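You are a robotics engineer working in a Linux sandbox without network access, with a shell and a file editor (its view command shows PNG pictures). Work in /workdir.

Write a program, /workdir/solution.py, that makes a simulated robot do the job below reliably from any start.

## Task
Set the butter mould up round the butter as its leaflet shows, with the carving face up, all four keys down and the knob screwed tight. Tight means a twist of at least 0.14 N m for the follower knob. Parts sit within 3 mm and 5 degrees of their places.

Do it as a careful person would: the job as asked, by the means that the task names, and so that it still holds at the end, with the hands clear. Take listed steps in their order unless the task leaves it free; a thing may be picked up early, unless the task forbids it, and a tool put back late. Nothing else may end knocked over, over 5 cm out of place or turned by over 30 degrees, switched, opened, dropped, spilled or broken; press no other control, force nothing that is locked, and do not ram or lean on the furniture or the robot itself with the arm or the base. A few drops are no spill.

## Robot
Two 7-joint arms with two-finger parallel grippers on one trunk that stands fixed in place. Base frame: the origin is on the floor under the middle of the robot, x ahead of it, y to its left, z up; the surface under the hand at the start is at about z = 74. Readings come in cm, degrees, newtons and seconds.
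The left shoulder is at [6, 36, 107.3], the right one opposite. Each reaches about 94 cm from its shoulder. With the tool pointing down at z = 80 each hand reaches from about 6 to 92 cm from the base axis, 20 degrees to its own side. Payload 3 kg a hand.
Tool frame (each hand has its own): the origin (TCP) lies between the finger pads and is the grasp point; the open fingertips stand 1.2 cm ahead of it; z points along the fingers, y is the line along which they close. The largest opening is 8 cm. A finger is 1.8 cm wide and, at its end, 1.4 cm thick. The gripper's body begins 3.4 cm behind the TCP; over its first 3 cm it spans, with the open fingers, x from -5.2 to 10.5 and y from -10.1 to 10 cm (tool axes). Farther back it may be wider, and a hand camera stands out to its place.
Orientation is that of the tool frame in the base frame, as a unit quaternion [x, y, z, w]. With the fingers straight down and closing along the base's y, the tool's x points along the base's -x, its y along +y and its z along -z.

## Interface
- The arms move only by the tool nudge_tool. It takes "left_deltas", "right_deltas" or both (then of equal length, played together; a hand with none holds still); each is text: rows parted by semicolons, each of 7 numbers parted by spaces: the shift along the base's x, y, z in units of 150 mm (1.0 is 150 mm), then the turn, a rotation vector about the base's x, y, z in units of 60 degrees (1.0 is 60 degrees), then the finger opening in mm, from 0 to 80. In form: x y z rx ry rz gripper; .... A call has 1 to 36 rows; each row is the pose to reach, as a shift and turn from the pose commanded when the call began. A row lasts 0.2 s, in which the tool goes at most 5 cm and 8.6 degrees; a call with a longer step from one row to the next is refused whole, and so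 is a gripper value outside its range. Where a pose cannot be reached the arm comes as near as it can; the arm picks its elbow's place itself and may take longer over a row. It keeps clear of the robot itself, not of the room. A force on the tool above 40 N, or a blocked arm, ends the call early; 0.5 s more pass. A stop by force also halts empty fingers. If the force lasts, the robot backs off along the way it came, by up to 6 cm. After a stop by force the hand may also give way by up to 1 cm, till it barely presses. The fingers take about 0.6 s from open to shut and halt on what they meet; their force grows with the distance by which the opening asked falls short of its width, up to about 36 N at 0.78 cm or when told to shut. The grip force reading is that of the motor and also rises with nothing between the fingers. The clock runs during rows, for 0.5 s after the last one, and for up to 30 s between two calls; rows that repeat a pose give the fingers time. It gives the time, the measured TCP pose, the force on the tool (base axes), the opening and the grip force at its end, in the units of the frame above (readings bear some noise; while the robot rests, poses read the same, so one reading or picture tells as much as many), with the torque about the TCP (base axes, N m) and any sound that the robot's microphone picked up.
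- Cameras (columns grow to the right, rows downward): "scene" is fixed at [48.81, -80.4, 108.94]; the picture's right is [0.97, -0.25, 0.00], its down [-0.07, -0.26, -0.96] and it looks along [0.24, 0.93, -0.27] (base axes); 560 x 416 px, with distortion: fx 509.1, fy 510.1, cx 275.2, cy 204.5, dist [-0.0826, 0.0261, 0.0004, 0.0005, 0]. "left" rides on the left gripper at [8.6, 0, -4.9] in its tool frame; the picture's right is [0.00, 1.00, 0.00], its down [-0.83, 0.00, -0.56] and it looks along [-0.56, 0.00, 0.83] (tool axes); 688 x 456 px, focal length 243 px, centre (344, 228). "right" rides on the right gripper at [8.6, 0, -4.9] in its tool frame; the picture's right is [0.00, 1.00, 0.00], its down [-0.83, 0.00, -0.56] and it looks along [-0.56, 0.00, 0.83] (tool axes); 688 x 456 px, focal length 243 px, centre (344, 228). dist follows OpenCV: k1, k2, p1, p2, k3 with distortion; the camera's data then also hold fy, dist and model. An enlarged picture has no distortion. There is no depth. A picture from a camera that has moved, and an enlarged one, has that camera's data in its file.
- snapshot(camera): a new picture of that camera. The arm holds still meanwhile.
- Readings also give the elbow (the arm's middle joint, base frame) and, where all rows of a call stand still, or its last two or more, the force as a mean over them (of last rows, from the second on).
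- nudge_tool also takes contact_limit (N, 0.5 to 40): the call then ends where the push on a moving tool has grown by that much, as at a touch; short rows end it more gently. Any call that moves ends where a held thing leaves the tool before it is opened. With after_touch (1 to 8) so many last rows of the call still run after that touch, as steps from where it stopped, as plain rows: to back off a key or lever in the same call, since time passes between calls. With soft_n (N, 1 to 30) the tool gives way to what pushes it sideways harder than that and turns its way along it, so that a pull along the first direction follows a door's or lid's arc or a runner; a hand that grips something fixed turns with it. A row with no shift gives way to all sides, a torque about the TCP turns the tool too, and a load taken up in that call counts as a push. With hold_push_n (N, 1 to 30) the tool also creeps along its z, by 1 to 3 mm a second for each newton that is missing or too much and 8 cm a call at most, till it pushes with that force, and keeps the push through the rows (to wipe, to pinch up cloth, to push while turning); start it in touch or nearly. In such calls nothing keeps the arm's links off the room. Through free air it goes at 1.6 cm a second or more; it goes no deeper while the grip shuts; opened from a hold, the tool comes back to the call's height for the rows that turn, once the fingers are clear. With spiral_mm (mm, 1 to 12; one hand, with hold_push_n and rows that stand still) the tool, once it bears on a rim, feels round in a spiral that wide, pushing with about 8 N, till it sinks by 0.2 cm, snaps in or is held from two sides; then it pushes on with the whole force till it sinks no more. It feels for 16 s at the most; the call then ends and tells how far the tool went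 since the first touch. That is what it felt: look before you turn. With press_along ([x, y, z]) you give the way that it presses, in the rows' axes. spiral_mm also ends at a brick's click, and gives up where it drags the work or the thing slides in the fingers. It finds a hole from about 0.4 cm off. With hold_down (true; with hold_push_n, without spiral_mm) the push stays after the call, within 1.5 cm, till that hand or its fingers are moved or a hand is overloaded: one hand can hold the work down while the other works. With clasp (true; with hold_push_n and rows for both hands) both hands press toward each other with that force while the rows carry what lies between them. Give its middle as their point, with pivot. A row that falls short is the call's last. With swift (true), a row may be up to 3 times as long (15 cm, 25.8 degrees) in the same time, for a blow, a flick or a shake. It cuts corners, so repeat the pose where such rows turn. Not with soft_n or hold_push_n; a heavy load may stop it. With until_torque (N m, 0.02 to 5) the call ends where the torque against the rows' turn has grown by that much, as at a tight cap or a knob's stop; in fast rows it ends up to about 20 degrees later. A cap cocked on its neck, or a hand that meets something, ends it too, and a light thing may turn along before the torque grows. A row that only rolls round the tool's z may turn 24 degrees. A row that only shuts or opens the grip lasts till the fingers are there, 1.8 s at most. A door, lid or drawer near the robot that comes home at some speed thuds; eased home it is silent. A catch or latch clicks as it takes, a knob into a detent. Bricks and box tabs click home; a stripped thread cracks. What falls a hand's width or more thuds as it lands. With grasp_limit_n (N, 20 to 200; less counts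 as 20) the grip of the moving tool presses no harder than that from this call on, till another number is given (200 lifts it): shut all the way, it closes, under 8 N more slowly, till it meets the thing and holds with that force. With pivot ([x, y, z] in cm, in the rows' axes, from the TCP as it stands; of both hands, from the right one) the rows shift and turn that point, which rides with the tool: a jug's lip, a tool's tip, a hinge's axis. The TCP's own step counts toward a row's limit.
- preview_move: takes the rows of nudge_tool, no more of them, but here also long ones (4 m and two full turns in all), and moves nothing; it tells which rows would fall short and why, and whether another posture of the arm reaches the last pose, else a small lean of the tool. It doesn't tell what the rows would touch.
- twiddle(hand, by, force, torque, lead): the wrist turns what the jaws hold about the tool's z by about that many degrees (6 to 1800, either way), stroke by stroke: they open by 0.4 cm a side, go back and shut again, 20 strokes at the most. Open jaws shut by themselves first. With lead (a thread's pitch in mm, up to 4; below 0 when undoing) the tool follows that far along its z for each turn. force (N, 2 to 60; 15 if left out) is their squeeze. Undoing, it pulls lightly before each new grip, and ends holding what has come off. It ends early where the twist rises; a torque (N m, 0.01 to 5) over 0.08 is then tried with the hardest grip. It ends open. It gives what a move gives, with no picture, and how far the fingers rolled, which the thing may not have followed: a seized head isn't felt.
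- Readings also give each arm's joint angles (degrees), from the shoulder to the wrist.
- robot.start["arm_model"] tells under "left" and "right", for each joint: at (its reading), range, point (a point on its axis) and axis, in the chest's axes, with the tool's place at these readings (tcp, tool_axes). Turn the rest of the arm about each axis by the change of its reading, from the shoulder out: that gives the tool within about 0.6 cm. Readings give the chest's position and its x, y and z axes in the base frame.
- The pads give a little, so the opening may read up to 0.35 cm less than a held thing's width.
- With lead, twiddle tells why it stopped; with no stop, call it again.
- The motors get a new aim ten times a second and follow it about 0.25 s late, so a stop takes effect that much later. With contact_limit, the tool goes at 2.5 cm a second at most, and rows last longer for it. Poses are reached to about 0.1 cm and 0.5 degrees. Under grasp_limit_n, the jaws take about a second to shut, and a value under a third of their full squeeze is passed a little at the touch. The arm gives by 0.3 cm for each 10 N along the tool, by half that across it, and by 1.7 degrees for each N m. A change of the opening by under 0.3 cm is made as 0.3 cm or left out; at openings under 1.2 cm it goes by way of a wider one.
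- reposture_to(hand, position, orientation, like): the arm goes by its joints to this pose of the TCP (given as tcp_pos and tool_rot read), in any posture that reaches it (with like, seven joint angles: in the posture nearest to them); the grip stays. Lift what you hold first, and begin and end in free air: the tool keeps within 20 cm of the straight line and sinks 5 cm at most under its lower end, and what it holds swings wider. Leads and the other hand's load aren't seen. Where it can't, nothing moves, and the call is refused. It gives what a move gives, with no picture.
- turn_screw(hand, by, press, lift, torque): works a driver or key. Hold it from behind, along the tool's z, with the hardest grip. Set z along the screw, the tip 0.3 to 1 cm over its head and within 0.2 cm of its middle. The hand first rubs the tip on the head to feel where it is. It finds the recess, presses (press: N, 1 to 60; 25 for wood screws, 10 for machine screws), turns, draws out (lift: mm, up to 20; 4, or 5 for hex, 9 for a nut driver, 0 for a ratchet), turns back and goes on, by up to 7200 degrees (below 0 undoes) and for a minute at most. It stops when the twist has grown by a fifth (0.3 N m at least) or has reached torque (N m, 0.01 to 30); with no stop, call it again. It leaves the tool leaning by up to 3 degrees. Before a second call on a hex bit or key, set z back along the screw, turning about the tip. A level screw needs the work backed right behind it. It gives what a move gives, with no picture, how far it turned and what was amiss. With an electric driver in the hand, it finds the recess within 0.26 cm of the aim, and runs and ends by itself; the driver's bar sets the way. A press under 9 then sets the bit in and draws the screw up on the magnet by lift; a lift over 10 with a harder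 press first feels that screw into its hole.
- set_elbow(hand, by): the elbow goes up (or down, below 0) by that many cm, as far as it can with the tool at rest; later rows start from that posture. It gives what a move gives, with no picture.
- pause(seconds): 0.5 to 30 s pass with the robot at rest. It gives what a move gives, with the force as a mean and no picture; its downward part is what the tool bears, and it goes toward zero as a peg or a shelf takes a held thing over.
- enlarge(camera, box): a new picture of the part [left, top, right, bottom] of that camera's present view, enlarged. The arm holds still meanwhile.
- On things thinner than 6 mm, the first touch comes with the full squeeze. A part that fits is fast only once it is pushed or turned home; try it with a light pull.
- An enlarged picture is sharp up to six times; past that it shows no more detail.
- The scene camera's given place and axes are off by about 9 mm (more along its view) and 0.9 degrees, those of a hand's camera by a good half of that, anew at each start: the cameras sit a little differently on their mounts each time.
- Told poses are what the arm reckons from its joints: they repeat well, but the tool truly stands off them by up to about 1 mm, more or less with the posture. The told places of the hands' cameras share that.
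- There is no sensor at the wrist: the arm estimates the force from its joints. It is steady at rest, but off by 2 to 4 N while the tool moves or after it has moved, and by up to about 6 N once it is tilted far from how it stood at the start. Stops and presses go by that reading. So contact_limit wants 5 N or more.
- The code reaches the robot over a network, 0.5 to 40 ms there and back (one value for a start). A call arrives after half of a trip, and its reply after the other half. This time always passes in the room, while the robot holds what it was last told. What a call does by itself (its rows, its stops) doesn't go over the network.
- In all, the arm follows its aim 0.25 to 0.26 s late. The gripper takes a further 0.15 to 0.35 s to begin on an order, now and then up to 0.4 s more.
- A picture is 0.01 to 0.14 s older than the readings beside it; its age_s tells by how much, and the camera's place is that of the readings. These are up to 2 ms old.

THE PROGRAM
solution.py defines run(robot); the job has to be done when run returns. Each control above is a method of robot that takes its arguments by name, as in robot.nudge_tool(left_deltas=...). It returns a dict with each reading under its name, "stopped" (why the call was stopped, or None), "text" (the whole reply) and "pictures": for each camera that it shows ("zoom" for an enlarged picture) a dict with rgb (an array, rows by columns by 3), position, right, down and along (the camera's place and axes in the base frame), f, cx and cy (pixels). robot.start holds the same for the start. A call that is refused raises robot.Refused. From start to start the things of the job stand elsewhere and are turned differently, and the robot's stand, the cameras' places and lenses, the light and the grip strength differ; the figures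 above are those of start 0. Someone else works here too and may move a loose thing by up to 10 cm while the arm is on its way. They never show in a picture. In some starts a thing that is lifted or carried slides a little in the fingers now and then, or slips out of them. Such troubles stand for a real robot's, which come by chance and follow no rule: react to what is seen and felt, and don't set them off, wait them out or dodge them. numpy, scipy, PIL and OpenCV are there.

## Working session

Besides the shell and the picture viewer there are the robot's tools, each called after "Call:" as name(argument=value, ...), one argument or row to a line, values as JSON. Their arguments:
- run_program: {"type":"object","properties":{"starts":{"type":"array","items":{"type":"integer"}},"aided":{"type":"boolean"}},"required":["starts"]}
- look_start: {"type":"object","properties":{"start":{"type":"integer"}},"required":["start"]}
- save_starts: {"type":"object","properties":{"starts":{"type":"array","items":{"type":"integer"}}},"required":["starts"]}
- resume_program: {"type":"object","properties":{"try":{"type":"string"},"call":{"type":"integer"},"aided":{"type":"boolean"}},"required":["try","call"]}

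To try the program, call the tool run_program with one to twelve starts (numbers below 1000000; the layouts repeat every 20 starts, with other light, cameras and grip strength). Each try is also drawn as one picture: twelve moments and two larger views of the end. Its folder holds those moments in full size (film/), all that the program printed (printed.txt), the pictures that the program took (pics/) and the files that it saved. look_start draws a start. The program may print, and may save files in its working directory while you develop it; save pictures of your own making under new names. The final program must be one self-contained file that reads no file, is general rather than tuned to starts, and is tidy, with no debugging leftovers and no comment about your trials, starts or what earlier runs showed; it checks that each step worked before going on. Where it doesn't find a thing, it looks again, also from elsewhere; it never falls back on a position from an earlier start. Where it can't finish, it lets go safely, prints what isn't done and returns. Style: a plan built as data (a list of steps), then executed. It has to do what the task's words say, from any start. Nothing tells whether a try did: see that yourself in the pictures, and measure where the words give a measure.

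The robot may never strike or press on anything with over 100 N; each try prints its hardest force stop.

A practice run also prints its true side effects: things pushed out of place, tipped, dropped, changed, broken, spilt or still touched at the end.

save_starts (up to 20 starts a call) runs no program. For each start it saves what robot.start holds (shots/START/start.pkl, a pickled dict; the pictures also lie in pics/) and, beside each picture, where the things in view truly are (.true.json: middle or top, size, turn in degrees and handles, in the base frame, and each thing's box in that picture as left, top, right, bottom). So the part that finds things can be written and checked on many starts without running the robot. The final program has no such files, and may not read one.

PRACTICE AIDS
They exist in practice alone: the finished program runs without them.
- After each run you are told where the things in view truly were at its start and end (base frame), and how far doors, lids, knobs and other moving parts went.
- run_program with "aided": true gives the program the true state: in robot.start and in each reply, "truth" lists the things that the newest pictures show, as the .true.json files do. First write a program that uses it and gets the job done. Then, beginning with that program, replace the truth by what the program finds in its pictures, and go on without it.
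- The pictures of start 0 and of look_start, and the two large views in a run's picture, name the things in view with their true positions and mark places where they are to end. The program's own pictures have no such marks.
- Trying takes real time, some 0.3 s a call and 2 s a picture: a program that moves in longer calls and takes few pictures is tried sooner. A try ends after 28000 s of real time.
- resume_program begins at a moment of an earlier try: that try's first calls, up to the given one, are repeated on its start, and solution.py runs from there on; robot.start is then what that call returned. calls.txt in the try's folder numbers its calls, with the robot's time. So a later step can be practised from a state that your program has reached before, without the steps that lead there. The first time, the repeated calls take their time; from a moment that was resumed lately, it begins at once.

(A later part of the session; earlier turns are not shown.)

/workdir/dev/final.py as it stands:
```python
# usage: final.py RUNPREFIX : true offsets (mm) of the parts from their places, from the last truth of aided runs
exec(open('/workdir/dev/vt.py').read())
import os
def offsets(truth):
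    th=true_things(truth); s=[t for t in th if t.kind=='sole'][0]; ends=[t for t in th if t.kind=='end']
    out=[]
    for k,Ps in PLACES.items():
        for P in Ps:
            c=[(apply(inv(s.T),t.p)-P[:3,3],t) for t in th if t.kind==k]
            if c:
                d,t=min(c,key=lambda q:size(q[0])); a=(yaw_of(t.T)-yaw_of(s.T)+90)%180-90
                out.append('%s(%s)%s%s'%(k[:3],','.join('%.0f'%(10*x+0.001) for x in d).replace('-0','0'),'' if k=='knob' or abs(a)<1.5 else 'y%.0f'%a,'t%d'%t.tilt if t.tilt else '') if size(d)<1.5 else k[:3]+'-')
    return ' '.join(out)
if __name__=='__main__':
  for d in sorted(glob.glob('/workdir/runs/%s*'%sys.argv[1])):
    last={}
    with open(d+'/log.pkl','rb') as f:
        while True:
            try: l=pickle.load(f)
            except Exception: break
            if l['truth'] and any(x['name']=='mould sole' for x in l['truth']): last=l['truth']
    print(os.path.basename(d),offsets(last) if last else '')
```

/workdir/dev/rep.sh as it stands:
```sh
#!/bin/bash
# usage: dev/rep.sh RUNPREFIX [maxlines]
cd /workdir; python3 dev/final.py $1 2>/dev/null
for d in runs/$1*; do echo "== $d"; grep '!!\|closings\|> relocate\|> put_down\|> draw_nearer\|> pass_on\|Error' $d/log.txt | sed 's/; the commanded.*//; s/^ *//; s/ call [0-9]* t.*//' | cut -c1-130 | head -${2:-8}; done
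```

Call:
run_program(
  starts=[212,188,220,221,222,223,224,225],
  aided=true,
)

```text
start 212: the program ran to its end; ended at 1042 s after 434 calls; force stops 0; side effects: none; picture: runs/079_start212/film.png
truly, at the start (base frame, cm): mould sole middle [72.9, 0.5, 75.4], turned 8.0 degrees; mould end middle [70.3, 36.6, 78.5], turned -85.0 degrees; mould side middle [83.0, 28.7, 78.0], turned -85.0 degrees; mould end middle [70.8, 30.6, 78.5], turned -85.0 degrees; mould side middle [88.5, 29.2, 78.0], turned -85.0 degrees; mould key middle [76.8, 24.6, 77.2], turned -85.0 degrees; mould key middle [77.4, 18.7, 77.2], turned -85.0 degrees; mould key middle [71.9, 24.2, 77.2], turned -85.0 degrees; mould key middle [72.4, 18.2, 77.2], turned -85.0 degrees; carved print plate middle [75.7, -31.5, 75.8], turned 113.0 degrees; butter block middle [87.7, -33.0, 77.4], turned -74.0 degrees; mould follower middle [59.1, -23.0, 76.4], turned -103.0 degrees; follower knob middle [54.2, 23.1, 75.7], turned -40.0 degrees; mould parts board middle [76.0, -26.0, 74.6], turned -90.0 degrees; mould rack middle [76.5, 28.1, 74.9], turned -85.0 degrees
truly, at the end (base frame, cm): mould sole middle [64.3, -0.6, 75.4], turned 10.0 degrees; mould end middle [72.1, 0.8, 79.5], turned 10.0 degrees; mould side middle [65.0, -4.3, 80.0], turned -170.0 degrees; mould end middle [56.5, -1.9, 79.5], turned 10.0 degrees; mould side middle [63.6, 3.2, 80.0], turned 10.0 degrees; mould key middle [71.3, 5.7, 82.0], turned 10.0 degrees; mould key middle [73.0, -4.0, 82.0], turned 10.0 degrees; mould key middle [55.7, 2.9, 82.0], turned 10.0 degrees; mould key middle [57.4, -6.8, 82.0], turned 10.0 degrees; butter block middle [64.4, -0.6, 79.8], turned -170.0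 degrees; mould follower middle [64.3, -0.5, 83.5], turned -170.0 degrees; follower knob middle [64.3, -0.5, 86.7], turned 173.0 degrees; striped shirt middle [77.2, 54.6, 77.0], its own corners (two of the hem, then the upper outer ends) [[78.3, 51.4, 74.9], [79.0, 54.0, 74.1], [85.8, 60.4, 74.1], [67.2, 51.8, 74.2]], the middle of its top edge [75.5, 58.9, 74.2], 21% lying open; mould rack middle [77.0, 28.1, 74.9], turned -84.0 degrees; mould parts board middle [76.0, -26.0, 74.6], turned -90.0 degrees
The mould is set up.

start 188: the program ran to its end; ended at 879 s after 384 calls; force stops 0; side effects: none; picture: runs/079_start188/film.png
truly, at the start (base frame, cm): mould sole middle [67.6, -1.6, 75.4], turned -87.0 degrees; mould end middle [60.6, 35.1, 78.5], turned -92.0 degrees; mould side middle [72.2, 25.6, 78.0], turned -92.0 degrees; mould end middle [60.4, 29.1, 78.5], turned -92.0 degrees; mould side middle [77.7, 25.4, 78.0], turned -92.0 degrees; mould key middle [65.6, 22.4, 77.2], turned -92.0 degrees; mould key middle [65.3, 16.4, 77.2], turned -92.0 degrees; mould key middle [60.6, 22.6, 77.2], turned -92.0 degrees; mould key middle [60.3, 16.6, 77.2], turned -92.0 degrees; carved print plate middle [67.7, -35.9, 75.8], turned 80.0 degrees; butter block middle [78.8, -28.6, 77.4], turned 94.0 degrees; mould follower middle [52.2, -30.2, 76.8], turned -115.0 degrees; follower knob middle [45.8, 24.6, 75.6], turned -160.0 degrees; mould parts board middle [67.1, -28.3, 74.6], turned -85.0 degrees; mould rack middle [65.7, 25.9, 74.9], turned -92.0 degrees; striped shirt middle [67.2, 54.6, 77.0], its own corners (two of the hem, then the upper outer ends) [[68.3, 51.4, 74.9], [69.0, 54.0, 74.1], [75.8, 60.4, 74.1], [57.2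, 51.9, 74.2]], the middle of its top edge [65.5, 58.9, 74.2], 21% lying open
truly, at the end (base frame, cm): mould sole middle [63.0, -2.6, 75.4], turned -87.0 degrees; mould end middle [62.7, 5.3, 79.5], turned 93.0 degrees; mould side middle [66.9, -2.5, 80.0], turned -87.0 degrees; mould end middle [63.4, -10.5, 79.5], turned 93.0 degrees; mould side middle [59.2, -2.8, 80.0], turned -87.0 degrees; mould key middle [57.7, 5.0, 82.0], turned 92.0 degrees; mould key middle [67.6, 5.5, 82.0], turned -87.0 degrees; mould key middle [58.5, -10.8, 82.0], turned 93.0 degrees; mould key middle [68.4, -10.3, 82.0], turned -87.0 degrees; carved print plate middle [63.0, -2.6, 77.1], turned 93.0 degrees; butter block middle [63.0, -2.6, 79.8], turned 93.0 degrees; mould follower middle [63.1, -2.7, 83.5], turned -85.0 degrees; follower knob middle [63.1, -2.7, 86.7], turned 169.0 degrees; striped shirt middle [67.2, 54.6, 77.0], its own corners (two of the hem, then the upper outer ends) [[68.3, 51.4, 74.9], [69.0, 54.0, 74.1], [75.8, 60.4, 74.1], [57.2, 51.9, 74.2]], the middle of its top edge [65.5, 58.9, 74.2], 21% lying open; mould parts board middle [67.1, -28.3, 74.6], turned -85.0 degrees; mould rack middle [65.7, 25.7, 74.9], turned -92.0 degrees
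The mould is set up.

start 220: the program ran to its end; ended at 1072 s after 475 calls; force stops 0; side effects: none; picture: runs/079_start220/film.png
truly, at the start (base frame, cm): mould sole middle [74.6, -0.9, 75.4], turned -90.0 degrees; mould end middle [65.7, 34.4, 78.5], turned -91.0 degrees; mould side middle [77.6, 25.3, 78.0], turned -91.0 degrees; mould end middle [65.6, 28.4, 78.5], turned -91.0 degrees; mould side middle [83.1, 25.2, 78.0], turned -91.0 degrees; mould key middle [71.1, 21.8, 77.2], turned -91.0 degrees; mould key middle [71.0, 15.8, 77.2], turned -91.0 degrees; mould key middle [66.1, 21.9, 77.2], turned -91.0 degrees; mould key middle [66.0, 15.9, 77.2], turned -91.0 degrees; carved print plate middle [71.3, -25.4, 75.8], turned -89.0 degrees; butter block middle [79.2, -21.8, 77.4], turned -93.0 degrees; mould follower middle [56.5, -28.2, 76.8], turned -39.0 degrees; follower knob middle [60.2, 16.2, 77.6], turned 74.0 degrees; mould rack middle [71.1, 25.3, 74.9], turned -91.0 degrees; mould parts board middle [71.3, -25.4, 74.6], turned -89.0 degrees
truly, at the end (base frame, cm): mould sole middle [63.9, -1.6, 75.4], turned -90.0 degrees; mould end middle [63.9, 6.3, 79.5], turned 90.0 degrees; mould side middle [67.7, -1.6, 80.0], turned -90.0 degrees; mould end middle [63.8, -9.5, 79.5], turned 90.0 degrees; mould side middle [60.1, -1.5, 80.0], turned -91.0 degrees; mould key middle [59.0, 6.3, 82.0], turned 89.0 degrees; mould key middle [68.9, 6.3, 82.0], turned -90.0 degrees; mould key middle [58.9, -9.5, 82.0], turned 89.0 degrees; mould key middle [68.8, -9.5, 82.0], turned -90.0 degrees; carved print plate middle [63.9, -1.6, 77.1], turned -90.0 degrees; butter block middle [63.8, -1.6, 79.8], turned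 -90.0 degrees; mould follower middle [64.0, -1.7, 83.5], turned -89.0 degrees; follower knob middle [64.0, -1.7, 86.7], turned -1.0 degrees; striped shirt middle [72.2, 54.6, 77.0], its own corners (two of the hem, then the upper outer ends) [[73.3, 51.4, 74.9], [74.0, 54.0, 74.1], [80.8, 60.4, 74.1], [62.2, 51.9, 74.2]], the middle of its top edge [70.5, 58.9, 74.2], 21% lying open; mould rack middle [71.1, 25.3, 74.9], turned -90.0 degrees; mould parts board middle [71.3, -25.4, 74.6], turned -89.0 degrees
The mould is set up.

start 221: the program ran to its end; ended at 971 s after 435 calls; force stops 1, the hardest at 40 N; side effects: none; picture: runs/079_start221/film.png
truly, at the start (base frame, cm): mould sole middle [65.7, -5.8, 75.4], turned 96.0 degrees; mould end middle [64.9, 32.1, 78.5], turned -87.0 degrees; mould side middle [77.3, 23.6, 78.0], turned -87.0 degrees; mould end middle [65.2, 26.1, 78.5], turned -87.0 degrees; mould side middle [82.8, 23.9, 78.0], turned -87.0 degrees; mould key middle [71.0, 19.8, 77.2], turned -87.0 degrees; mould key middle [71.2, 13.8, 77.2], turned -87.0 degrees; mould key middle [66.0, 19.6, 77.2], turned -87.0 degrees; mould key middle [66.2, 13.6, 77.2], turned -87.0 degrees; carved print plate middle [71.0, -31.0, 75.8], turned -90.0 degrees; butter block middle [88.3, -29.5, 76.7], turned -90.0 degrees; mould follower middle [56.7, -34.7, 76.8], turned 110.0 degrees; follower knob middle [51.4, 16.8, 75.8], turned 152.0 degrees; mould parts board middle [71.0, -31.0, 74.6], turned -90.0 degrees; mould rack middle [70.8, 23.3, 74.9], turned -87.0 degrees
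truly, at the end (base frame, cm): mould sole middle [61.0, -5.5, 75.4], turned 96.0 degrees; mould end middle [60.1, 2.4, 79.5], turned 96.0 degrees; mould side middle [64.8, -5.1, 80.0], turned -84.0 degrees; mould end middle [61.8, -13.3, 79.5], turned -84.0 degrees; mould side middle [57.2, -5.9, 80.0], turned -84.0 degrees; mould key middle [55.2, 1.8, 82.0], turned 96.0 degrees; mould key middle [65.0, 2.9, 82.0], turned -84.0 degrees; mould key middle [56.9, -13.9, 82.0], turned 96.0 degrees; mould key middle [66.7, -12.8, 82.0], turned 96.0 degrees; carved print plate middle [61.0, -5.5, 77.1], turned -84.0 degrees; butter block middle [60.9, -5.6, 79.8], turned -84.0 degrees; mould follower middle [60.9, -5.4, 83.5], turned 97.0 degrees; follower knob middle [60.9, -5.4, 86.7], turned -59.0 degrees; striped shirt middle [72.2, 49.6, 77.0], its own corners (two of the hem, then the upper outer ends) [[73.3, 46.4, 74.9], [74.0, 49.0, 74.1], [80.8, 55.4, 74.1], [62.2, 46.9, 74.2]], the middle of its top edge [70.5, 53.9, 74.2], 21% lying open; mould parts board middle [71.0, -31.0, 74.6], turned -90.0 degrees; mould rack middle [70.8, 23.3, 74.9], turned -87.0 degrees
The mould is set up.

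start 222: the program ran to its end; ended at 960 s after 416 calls; force stops 0; side effects: bm butter broken; picture: runs/079_start222/film.png
truly, at the start (base frame, cm): mould sole middle [74.1, -0.3, 75.4], turned -100.0 degrees; mould end middle [66.6, 37.2, 78.5], turned -92.0 degrees; mould side middle [78.3, 27.8, 78.0], turned -92.0 degrees; mould end middle [66.4, 31.2, 78.5], turned -92.0 degrees; mould side middle [83.8, 27.6, 78.0], turned -92.0 degrees; mould key middle [71.7, 24.5, 77.2], turned -92.0 degrees; mould key middle [71.5, 18.5, 77.2], turned -92.0 degrees; mould key middle [66.7, 24.7, 77.2], turned -92.0 degrees; mould key middle [66.5, 18.7, 77.2], turned -92.0 degrees; carved print plate middle [69.1, -35.7, 75.8], turned -27.0 degrees; butter block middle [87.9, -25.2, 76.8], turned 91.0 degrees; mould follower middle [52.5, -29.9, 76.4], turned -11.0 degrees; follower knob middle [59.7, 19.0, 77.6], turned -74.0 degrees; mould parts board middle [71.4, -27.5, 74.6], turned -89.0 degrees; mould rack middle [71.8, 28.0, 74.9], turned -92.0 degrees
truly, at the end (base frame, cm): mould sole middle [64.6, -0.6, 75.4], turned -100.0 degrees; mould end middle [66.1, 7.2, 79.5], turned 79.0 degrees; mould side middle [68.4, -1.3, 80.0], turned -101.0 degrees; mould end middle [63.2, -8.3, 79.5], turned 80.0 degrees; mould side middle [60.8, 0.1, 80.0], turned -101.0 degrees; mould key middle [61.2, 8.1, 82.0], turned 79.0 degrees; mould key middle [70.9, 6.3, 82.0], turned -101.0 degrees; mould key middle [58.3, -7.5, 82.0], turned 79.0 degrees; mould key middle [68.0, -9.2, 82.0], turned -101.0 degrees; carved print plate middle [64.6, -0.6, 77.1], turned -100.0 degrees; butter block middle [64.6, -0.6, 79.8], turned 80.0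 degrees; mould follower middle [64.5, -0.5, 83.5], turned -100.0 degrees; follower knob middle [64.5, -0.5, 86.7], turned 149.0 degrees; striped shirt middle [72.2, 54.6, 77.0], its own corners (two of the hem, then the upper outer ends) [[73.3, 51.4, 74.9], [74.0, 54.0, 74.1], [80.8, 60.4, 74.1], [62.2, 51.9, 74.2]], the middle of its top edge [70.5, 58.9, 74.2], 21% lying open; mould rack middle [71.8, 27.8, 74.9], turned -92.0 degrees; mould parts board middle [71.4, -27.5, 74.6], turned -89.0 degrees
The mould is set up.

start 223: the program ran to its end; ended at 1979 s after 327 calls; force stops 0; side effects: none; picture: runs/079_start223/film.png
truly, at the start (base frame, cm): mould sole middle [64.2, -6.3, 75.4], turned 147.0 degrees; mould end middle [62.5, 33.7, 78.5], turned -93.0 degrees; mould side middle [73.9, 24.1, 78.0], turned -93.0 degrees; mould end middle [62.1, 27.7, 78.5], turned -93.0 degrees; mould side middle [79.4, 23.8, 78.0], turned -93.0 degrees; mould key middle [67.3, 20.9, 77.2], turned -93.0 degrees; mould key middle [66.9, 14.9, 77.2], turned -93.0 degrees; mould key middle [62.3, 21.2, 77.2], turned -93.0 degrees; mould key middle [62.0, 15.2, 77.2], turned -93.0 degrees; carved print plate middle [65.9, -32.2, 75.8], turned -91.0 degrees; butter block middle [78.3, -40.2, 77.4], turned -90.0 degrees; mould follower middle [47.5, -34.8, 76.4], turned 168.0 degrees; follower knob middle [44.9, 16.3, 75.7], turned 127.0 degrees; mould parts board middle [65.9, -32.2, 74.6], turned -91.0 degrees; mould rack middle [67.5, 24.4, 74.9], turned -93.0 degrees
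truly, at the end (base frame, cm): mould sole middle [64.2, -6.3, 75.4], turned 147.0 degrees; mould end middle [62.5, 33.7, 78.5], turned -93.0 degrees; mould side middle [73.9, 24.1, 78.0], turned -93.0 degrees; mould end middle [62.1, 27.7, 78.5], turned -93.0 degrees; mould side middle [79.4, 23.8, 78.0], turned -93.0 degrees; mould key middle [67.3, 20.9, 77.2], turned -93.0 degrees; mould key middle [66.9, 14.9, 77.2], turned -93.0 degrees; mould key middle [62.3, 21.2, 77.2], turned -93.0 degrees; mould key middle [62.0, 15.2, 77.2], turned -93.0 degrees; carved print plate middle [65.9, -32.2, 75.8], turned -91.0 degrees; butter block middle [78.3, -40.2, 77.4], turned -90.0 degrees; mould follower middle [47.5, -34.8, 76.4], turned 168.0 degrees; follower knob middle [44.9, 16.3, 75.7], turned 127.0 degrees; striped shirt middle [67.2, 49.6, 77.0], its own corners (two of the hem, then the upper outer ends) [[68.3, 46.4, 74.9], [69.0, 49.0, 74.1], [75.8, 55.4, 74.1], [57.2, 46.9, 74.2]], the middle of its top edge [65.5, 53.9, 74.2], 21% lying open; mould parts board middle [65.9, -32.2, 74.6], turned -91.0 degrees; mould rack middle [67.5, 24.4, 74.9], turned -93.0 degrees
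survey: the rack cannot be found
survey: the rack cannot be found
survey: the rack cannot be found
survey: the rack cannot be found
survey: the rack cannot be found
survey: the rack cannot be found
survey: the rack cannot be found
Not done: survey; bring sole near; fit part end 0; fit part end 1; fit part plate 0; fit part butter 0; hang on tenons side 0; slide home side 0; hang on tenons side 1; slide home side 1; fit part key 0; fit part key 1; fit part key 2; fit part key 3; fit part follower 0; fit part knob 0; check mould

start 224: the program ran to its end; ended at 879 s after 389 calls; force stops 0; side effects: none; picture: runs/079_start224/film.png
truly, at the start (base frame, cm): mould sole middle [69.1, -0.3, 75.4], turned -86.0 degrees; mould end middle [62.7, 38.7, 78.5], turned -99.0 degrees; mould side middle [73.2, 28.0, 78.0], turned -99.0 degrees; mould end middle [61.8, 32.8, 78.5], turned -99.0 degrees; mould side middle [78.6, 27.1, 78.0], turned -99.0 degrees; mould key middle [66.2, 25.5, 77.2], turned -99.0 degrees; mould key middle [65.3, 19.6, 77.2], turned -99.0 degrees; mould key middle [61.3, 26.3, 77.2], turned -99.0 degrees; mould key middle [60.4, 20.3, 77.2], turned -99.0 degrees; carved print plate middle [67.7, -22.3, 75.8], turned 93.0 degrees; butter block middle [78.1, -30.4, 77.4], turned 77.0 degrees; mould follower middle [54.5, -31.3, 76.8], turned -122.0 degrees; follower knob middle [49.5, 34.3, 75.7], turned -153.0 degrees; mould parts board middle [66.4, -25.5, 74.6], turned -88.0 degrees; mould rack middle [66.8, 29.0, 74.9], turned -99.0 degrees; striped shirt middle [67.1, 54.6, 77.0], its own corners (two of the hem, then the upper outer ends) [[68.3, 51.4, 74.9], [69.0, 54.0, 74.1], [75.8, 60.4, 74.1], [57.2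, 51.9, 74.2]], the middle of its top edge [65.5, 59.0, 74.2], 21% lying open
truly, at the end (base frame, cm): mould sole middle [64.5, -0.6, 75.4], turned -86.0 degrees; mould end middle [64.0, 7.3, 79.5], turned -87.0 degrees; mould side middle [68.3, -0.3, 80.0], turned -87.0 degrees; mould end middle [64.9, -8.5, 79.5], turned 93.0 degrees; mould side middle [60.6, -0.8, 80.0], turned -87.0 degrees; mould key middle [59.1, 7.0, 82.0], turned 93.0 degrees; mould key middle [68.9, 7.6, 82.0], turned -87.0 degrees; mould key middle [60.0, -8.7, 82.0], turned 93.0 degrees; mould key middle [69.8, -8.2, 82.0], turned -87.0 degrees; carved print plate middle [64.5, -0.5, 77.1], turned 94.0 degrees; butter block middle [64.4, -0.5, 79.8], turned 93.0 degrees; mould follower middle [64.4, -0.5, 83.5], turned -85.0 degrees; follower knob middle [64.4, -0.5, 86.7], turned -39.0 degrees; striped shirt middle [67.1, 54.6, 77.0], its own corners (two of the hem, then the upper outer ends) [[68.3, 51.4, 74.9], [69.0, 54.0, 74.1], [75.8, 60.4, 74.1], [57.2, 51.9, 74.2]], the middle of its top edge [65.5, 59.0, 74.2], 21% lying open; mould rack middle [66.8, 28.9, 74.9], turned -99.0 degrees; mould parts board middle [66.4, -25.5, 74.6], turned -88.0 degrees
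The mould is set up.

start 225: the program ran to its end; ended at 982 s after 455 calls; force stops 0; side effects: none; picture: runs/079_start225/film.png
truly, at the start (base frame, cm): mould sole middle [72.1, -8.0, 75.4], turned -88.0 degrees; mould end middle [65.5, 31.0, 78.5], turned -90.0 degrees; mould side middle [77.5, 22.0, 78.0], turned -90.0 degrees; mould end middle [65.5, 25.0, 78.5], turned -90.0 degrees; mould side middle [83.0, 22.0, 78.0], turned -90.0 degrees; mould key middle [71.0, 18.5, 77.2], turned -90.0 degrees; mould key middle [71.0, 12.5, 77.2], turned -90.0 degrees; mould key middle [66.0, 18.5, 77.2], turned -90.0 degrees; mould key middle [66.0, 12.5, 77.2], turned -90.0 degrees; carved print plate middle [73.4, -36.3, 75.8], turned -81.0 degrees; butter block middle [83.3, -34.7, 77.4], turned -81.0 degrees; mould follower middle [54.1, -31.1, 76.4], turned 34.0 degrees; follower knob middle [52.0, 16.8, 75.7], turned -127.0 degrees; mould rack middle [71.0, 22.0, 74.9], turned -90.0 degrees; mould parts board middle [73.4, -36.3, 74.6], turned -81.0 degrees; striped shirt middle [72.1, 49.6, 77.0], its own corners (two of the hem, then the upper outer ends) [[73.3, 46.4, 74.9], [74.0, 49.0, 74.1], [80.8, 55.4, 74.1], [62.2, 46.9, 74.2]], the middle of its top edge [70.5, 54.0, 74.2], 21% lying open
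truly, at the end (base frame, cm): mould sole middle [59.4, -6.9, 75.4], turned -88.0 degrees; mould end middle [59.2, 1.0, 79.5], turned 91.0 degrees; mould side middle [63.3, -6.9, 80.0], turned -88.0 degrees; mould end middle [59.7, -14.8, 79.5], turned 92.0 degrees; mould side middle [55.6, -7.0, 80.0], turned -88.0 degrees; mould key middle [54.3, 0.9, 82.0], turned 92.0 degrees; mould key middle [64.2, 1.1, 82.0], turned -88.0 degrees; mould key middle [54.7, -15.0, 82.0], turned 92.0 degrees; mould key middle [64.6, -14.7, 82.0], turned -88.0 degrees; carved print plate middle [59.5, -7.0, 77.1], turned -88.0 degrees; butter block middle [59.4, -7.0, 79.8], turned -88.0 degrees; mould follower middle [59.4, -6.9, 83.5], turned 93.0 degrees; follower knob middle [59.4, -6.9, 86.7], turned -60.0 degrees; striped shirt middle [72.1, 49.6, 77.0], its own corners (two of the hem, then the upper outer ends) [[73.3, 46.4, 74.9], [74.0, 49.0, 74.1], [80.8, 55.4, 74.1], [62.2, 46.9, 74.2]], the middle of its top edge [70.5, 54.0, 74.2], 21% lying open; mould parts board middle [73.4, -36.3, 74.6], turned -81.0 degrees; mould rack middle [71.0, 21.9, 74.9], turned -90.0 degrees
The mould is set up.
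```

```bash
cd /workdir && dev/rep.sh 079 5 | cut -c1-220; grep -n "closings" runs/079_start222/log.txt; head -40 runs/079_start223/log.txt | cut -c1-200
```

```text
079_start188 end(0,1,0) end(0,0,0) pla(0,0,0) but(0,0,0) sid(0,-1,0) sid(1,2,0) key(0,0,0) key(1,1,0) key(1,0,0) key(1,1,0) fol(1,1,0)y2 kno(1,1,0)
079_start212 end(0,1,0) end(0,0,0) pla(1,0,0) but(1,0,0) sid(0,0,0) sid(0,1,0) key(0,0,0) key(0,1,0) key(1,0,0) key(1,1,0) fol(0,1,0) kno(0,1,0)
079_start220 end(0,0,0) end(0,-1,0) pla(0,0,0) but(0,-1,0) sid(-1,-1,0) sid(0,1,0) key(0,0,0) key(0,1,0) key(0,-1,0) key(0,0,0) fol(1,1,0) kno(1,1,0)
079_start221 end(1,0,0) end(1,1,0) pla(0,0,0) but(-1,1,0) sid(0,-1,0) sid(0,1,0) key(0,0,0) key(0,1,0) key(0,0,0) key(0,1,0) fol(1,1,0) kno(1,1,0)
079_start222 end(0,1,0) end(-1,0,0) pla(0,0,0) but(0,0,0) sid(0,-1,0) sid(0,1,0) key(-1,0,0) key(0,1,0) key(0,-1,0) key(0,0,0) fol(-1,-1,0) kno(-1,-1,0)
079_start223 end- end- pla- but- sid- sid- key- key- key- key- fol- kno-
079_start224 end(0,1,0) end(0,-2,0) pla(-1,0,0) but(-1,-1,0) sid(-1,-2,0) sid(0,1,0) key(-1,0,0) key(0,1,0) key(-1,-2,0) key(1,-1,0) fol(-1,-1,0) kno(-1,-1,0)
079_start225 end(0,1,0) end(0,0,0) pla(1,1,0) but(1,0,0) sid(0,-1,0) sid(1,2,0) key(-1,1,0) key(1,2,0) key(0,-1,0) key(1,0,0) fol(0,0,0) kno(0,0,0)
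== runs/079_start188
closings 42N n2 5.15>5.21/3.9 5.48>5.50/0.0
> pass_on left .
== runs/079_start212
> relocate sole@[65.39  1.28 75.4 ]/9/t0
> draw_nearer butter@[ 87.58 -33.09  77.43]/106/t0
closings 43N n2 5.15>5.26/3.4 5.48>5.47/0.7
> pass_on left .
== runs/079_start220
> pass_on right .
> put_down right
closings 34N n17 5.34>5.20/3.9 5.35>5.33/1.6 5.35>5.38/2.3 5.35>5.30/1.9 5.36>5.35/1.6 5.36>5.40/1.8 5.36>5.35/2.3 5.37>5.38/2.8 5
> pass_on left .
== runs/079_start221
> draw_nearer butter@[ 88.38 -29.5   76.7 ]/90/t14
> draw_nearer butter@[ 84.49 -29.52  77.45]/90/t5
closings 33N n9 5.33>5.23/3.5 5.34>5.38/2.7 5.36>5.41/0.0 5.38>5.41/0.2 5.38>5.41/1.2 5.40>5.41/0.0 5.42>5.41/0.1 5.44>5.41/0.1 5.
> pass_on left .
== runs/079_start222
> draw_nearer butter@[ 87.9  -25.35  76.72]/91/t16
closings 35N n5 4.79>4.86/3.8 4.91>4.96/1.5 5.03>5.02/0.8 5.15>5.19/0.0 5.48>5.40/1.0
> pass_on left .
== runs/079_start223
> relocate rack@[65.68 17.71 74.98]/177/t0
!! relocate the rack cannot be found
> relocate rack@[67.68 24.41 74.83]/-93/t0
!! relocate the rack cannot be found
> relocate rack@[65.62 17.64 74.99]/177/t0
== runs/079_start224
closings 22N n2 5.03>5.19/4.1 5.18>5.31/2.5
> pass_on left .
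== runs/079_start225
closings 34N n17 5.33>5.20/3.4 5.33>5.30/2.3 5.33>5.34/1.2 5.34>5.30/2.7 5.36>5.34/0.6 5.36>5.34/0.9 5.36>5.41/2.1 5.37>5.34/0.9 5
> pass_on left .
82:  closings 35N n5 4.79>4.86/3.8 4.91>4.96/1.5 5.03>5.02/0.8 5.15>5.19/0.0 5.48>5.40/1.0
 > survey call 0 t 0.0
  best_in rack 0.57 rack@[66.08 17.38 75.12]/178/t0 (10s)
  best_in sole 0.86 sole@[65.04 -6.74 74.93]/147/t1 (6s)
  best_in board 0.82 board@[ 66.89 -32.62  74.28]/90/t0 (6s)
  > relocate rack@[65.68 17.71 74.98]/177/t0 call 11 t 37.8
   best_in rack 0.47 rack@[66.37 20.75 75.83]/177/t1 (35s)
   best_in rack 0.48 rack@[65.62 16.74 75.22]/172/t0 (33s)
   best_in rack 0.48 rack@[66.46 20.65 75.99]/176/t0 (27s)
   best_in rack 0.48 rack@[66.72 21.06 75.81]/177/t1 (32s)
   best_in rack 0.52 rack@[66.79 22.89 75.14]/177/t1 (33s)
   best_in rack 0.44 rack@[66.63 21.51 74.96]/177/t0 (21s)
   !! relocate the rack cannot be found
 > recover call 38 t 236.6
  grip left 8.00 gap 8.00 N 0.0
 > survey call 41 t 266.7
  best_in rack 0.69 rack@[68.51 25.07 73.96]/-93/t1 (7s)
  best_in sole 0.85 sole@[65.04 -6.69 74.91]/147/t1 (5s)
  best_in board 0.80 board@[ 66.9  -32.57  74.33]/90/t0 (4s)
  > relocate rack@[67.68 24.41 74.83]/-93/t0 call 53 t 299.8
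   best_in rack 0.71 rack@[67.94 23.22 73.97]/-93/t1 (22s)
   best_in rack 0.70 rack@[68.56 25.06 73.96]/-93/t1 (26s)
   best_in rack 0.74 rack@[67.95 23.18 73.94]/-93/t1 (23s)
   best_in rack 0.74 rack@[66.74 23.37 74.01]/-93/t1 (39s)
   best_in rack 0.71 rack@[68.92 24.1  74.23]/-93/t1 (54s)
   best_in rack 0.74 rack@[66.76 23.37 74.03]/-93/t1 (39s)
   !! relocate the rack cannot be found
 > recover call 96 t 601.8
  grip left 8.00 gap 8.00 N 0.1
 > survey call 99 t 629.6
  best_in rack 0.57 rack@[66.03 17.09 75.28]/178/t1 (12s)
  best_in sole 0.85 sole@[65.04 -6.68 74.92]/147/t0 (4s)
  best_in board 0.81 board@[ 66.9  -32.56  74.33]/90/t0 
  > relocate rack@[65.62 17.64 74.99]/177/t0 call 111 t 665.8
   best_in rack 0.47 rack@[66.4  20.71 75.86]/177/t1 (28s)
   best_in rack 0.53 rack@[65.95 17.67 74.89]/175/t2 (25s)
   best_in rack 0.47 rack@[66.44 20.71 75.86]/177/t0 (25s)
   best_in rack 0.48 rack@[66.69 20.96 75.74]/177/t0 (25s)
   best_in rack 0.49 rack@[66.82 22.22 74.82]/177/t0 (21s)
   best_in rack 0.52 rack@[65.75 20.84 76.02]/177/t0 (26s)
   !! relocate the rack cannot be found
```

```bash
cd /workdir && cat src/f_bench.py
```

```text
# ---------------------------------------------------------------- keeping track of things

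WORK_AREA = np.array([66.0, 0.0, TABLE])


class Bench:
    """The two hands, and all that is known of the things on the table."""

    def __init__(self, robot):
        readings = dict(robot.start)
        self.hands = [Hand(robot, name, readings) for name in ("left", "right")]
        self.things = []

    def other(self, hand):
        return self.hands[hand is self.hands[0]]

    def all(self, kind):
        return [t for t in self.things if t.kind == kind]

    def besides(self, thing):
        return [t for t in self.things if t is not thing and t not in thing.riders]

    def carrier(self, part):
        return next((t for t in self.things if part in t.riders), None)

    def loosen(self, part):
        if self.carrier(part):
            self.carrier(part).riders.remove(part)

    # ------------------------------------------------ getting about

    def travel(self, hand, T):
        """Goes to T by way of a level above everything on the table, with the other hand out of the way."""
        self.park(self.other(hand))
        self.cross(hand, T)

    def cross(self, hand, T):
        tops = [apply(t.T, t.shape.corners)[:, 2].max() for t in self.things if t.kind != "leaflet" and t is not hand.held]
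        hang = max(P[2, 3] - lowest(hand.bodies(P)) for P in [hand.aim] + hand.way(hand.aim, T))
        level = max(tops + [TABLE + 10]) + 2.0 + hang
        start, end = [shifted(P, max(0.0, level - P[2, 3]) * Z) for P in (hand.aim, T)]
        hand.go(start, end, pace=3.0 if hand.held else 4.0)
        if end[2, 3] > T[2, 3] and hand.feel(T):
            raise Trouble(f"the {hand.name} hand met something on its way down")

    def park(self, hand):
        if not hand.is_parked:
            self.cross(hand, hand.parking)

    def view(self, hand, *things):
        points = np.vstack([t.centre + corners(*[t.shape.radius * 0.7 + 1.5] * 3) for t in things]) if things else None
        return hand.view(self.other(hand), points)

    def look_at(self, point, distance, turn=0, slant=22, hand=None):
        """Brings a camera to where it sees the point, turned that far from the line from its shoulder."""
        hand = hand or min(self.hands, key=lambda h: (h.held is not None, size(point - h.shoulder)))
        out = (point - hand.shoulder) * [1, 1, 0]
        heading = np.degrees(np.arctan2(out[1], out[0])) - turn * hand.side
        changes = itertools.product(range(-16, 60, 2), (0, 6, 12, 18), (0, 30, -30, 60))
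        tools = (viewpoint(point - short * unit(out), distance, heading - more * hand.side, slant - steeper)
                 for short, steeper, more in sorted(changes, key=lambda change: np.abs(change) @ [1, 0.5, 0.2]))
        tool = next((T for T in tools if hand.reaches(T, 2.0)), None)
        if tool is None:
            raise Trouble("no camera can be brought there")
        hand.open_if_empty()
        self.travel(hand, tool)
        return hand

    # ------------------------------------------------ finding

    def overviews(self, turn=0):
        views = []
        for hand in self.hands:
            hand.open_if_empty()
            self.cross(hand, viewpoint(WORK_AREA + 27 * hand.side * Y, 46, -turn * hand.side, 10 if turn == 0 else 22))
        for hand in self.hands:
            views.append(self.view(hand))
        return views

    def best_in(self, views, model, others, middle=None, reach=(32, 36), any_way_up=False):
        """The thing like the model that agrees best with all the views, and how sure it is."""
        found = []
        for view in views[:4]:
            around = middle if middle is not None else np.r_[WORK_AREA[0] + 28 * (model.kind == "leaflet"), 0.6 * view.eye[1]]
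            results = search(view, model, around, reach, others, any_way_up)[:4 if any_way_up else 2]
            if model.kind == "rack" and not model.riders:
                results = [(settle([view], rack, others), rack) for _, bare in results for rack in filled_racks(bare)]
            found += results
        found.sort(key=lambda result: -result[0])
        if len(views) > 1 and views[0].mount.known:
            found = [(settle(views, thing, others), thing) for _, thing in found[:8 if any_way_up else 5]]
        return max(found, key=lambda result: result[0], default=(0.0, None))

    def find(self, kinds, views=()):
        """Adds a thing of each kind to what is known, looking from other sides while one is missing; returns the last views."""
        for turn in (0, 40, -40, 0):
            views = views or self.overviews(turn)
            for kind in kinds:
                if not self.all(kind):
                    sureness, thing = self.best_in(views, Thing(kind, np.eye(4)), self.things)
                    if sureness > (0.55 if kind in FITTINGS else SURE):
                        self.things += [thing] + thing.riders
                    elif kind == "rack":
                        break
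            missing = [kind for kind in kinds if not self.all(kind) and kind not in ("board", "leaflet")]
            if not missing:
                return views
            views = ()
        raise Trouble("not found: " + ", ".join(missing))

    def survey(self):
        """Works out how the hands' cameras truly sit, and finds everything."""
        self.things = []
        overviews = self.find(["rack", "sole", "board"])
        views = [self.calibrate(hand, overview) for hand, overview in zip(self.hands, overviews)]
        views = [view for pair in zip(*views) for view in pair]
        self.things = [t for t in self.things if t.kind != "board" or settle(views, t, self.things) > 0.6]
        self.find(["board", "plate", "butter", "follower", "knob", "leaflet"], views)

    def calibrate(self, hand, overview):
        sole, views = self.all("sole")[0], [overview]
        for _ in range(3):
            for turn, slant in ((0, 25), (80, 30), (170, 12)):
                views.append(self.view(self.look_at(sole.centre, 27, turn, slant, hand)))
            priors = {t: on_table(t, 1.0) for t in self.things if t.kind in FITTINGS[:3]}
            fit(views, priors, self.things, (1.2, 0.8) + COARSE, calibrate=True)
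            if all(share_found(*fit([v], {t: Prior(t.T, 1e-3, 1e-3) for t in priors}, self.things, (0.1,)).values()) > 0.55
                   for v in views[-3:]):
                hand.mount.known = True
                return views
            hand.mount.error, hand.mount.known, views = np.zeros(6), False, []
            for thing in priors:
                self.relocate(thing)
        raise Trouble(f"the {hand.name} camera's pictures do not agree")

    def confirm(self, view, thing, earlier=()):
        """Refits a thing near where it was, along with earlier views of it; returns whether it is still there."""
        carrier = self.carrier(thing) or thing
        before = {t: t.T for t in [carrier] + carrier.riders}
        prior = on_table(carrier, 0.5) if carrier.kind in FITTINGS else loosely_at(carrier, 0.5, 4.0)
        support = fit([view], {carrier: prior}, self.things, (0.5, 0.3) + FINE[1:])
        there = share_found(*support.values()) > 0.55 and (thing is carrier or support[thing][0] > 0.45 * support[thing][1])
        if not there or earlier:
            there = there and (not earlier or is_near(before[carrier], carrier.T, 0.5, 5.0))
            for t, T in before.items():
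                t.T = T
        if there and earlier:
            fit([view] + list(earlier), {carrier: prior}, self.things)
        return there

    def look_closely(self, thing, turns):
        """Fits a thing to close views from two sides; returns how sure that is, the pose and the views."""
        views = [self.view(self.look_at(thing.centre, 16 + thing.shape.radius, turn, 28), thing) for turn in turns]
        return refine(views, thing, self.things), thing.T, views

    def examine(self, thing, turns=(0, 90)):
        """Makes sure that a thing is where it was, or else looks for it; returns close views of it."""
        before = thing.T
        sureness, _, views = self.look_closely(thing, turns)
        if sureness > (SURE if thing.kind in FITTINGS else PLAINLY_THERE):
            return views
        thing.move_to(before)
        return self.relocate(thing)

    def likely_spots(self, thing):
        """Yields places where a lost thing may be, with a side to look from: where it was, and what overviews suggest."""
        for turn, overview_turn in ((0, 0), (60, 40)):
            yield thing.centre, turn
            found = self.best_in(self.overviews(overview_turn), thing, self.besides(thing))[1]
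            if found:
                yield found.centre, turn

    def relocate(self, thing):
        """Looks for a thing that is not where it was; returns close views of it."""
        carrier = self.carrier(thing)
        if carrier:
            self.relocate(carrier)
            if self.confirm(self.view(self.look_at(thing.centre, 24), thing), thing):
                return []
            self.loosen(thing)
        others, last, results = self.besides(thing), thing.T, [(0.0, thing.T, [])]
        for spot, turn in self.likely_spots(thing):
            views = [self.view(self.look_at(np.r_[spot[:2], TABLE], 22 + thing.shape.radius, turn + more, 12)) for more in (0, 90)]
            sureness, found = self.best_in(views, thing, others, spot, (16, 16))
            if sureness < 0.78 and thing.kind not in FITTINGS:
                askew = self.best_in(views, thing, others, spot, (16, 16), any_way_up=True)
                sureness, found = askew if askew[0] > sureness + 0.02 else (sureness, found)
            if sureness > 0.5:
                thing.move_to(turned_like(found.T, last))
                results.append(self.look_closely(thing, (turn, turn + 90)))
                thing.move_to(last)
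            if results[-1][0] > PLAINLY_THERE:
                break
        sureness, T, views = max(results, key=lambda result: result[0])
        if sureness < SURE:
            raise Trouble(f"the {thing.kind} cannot be found")
        thing.move_to(T)
        return views


def filled_racks(bare):
    """The rack with its parts in their slots, both ways round."""
    for S in HALF_TURN:
        rack = Thing("rack", bare.T @ S)
        for kind, slots in RACK_SLOTS.items():
            for slot in slots:
                rack.carry(Thing(kind, rack.T @ slot), slot)
        yield rack
```

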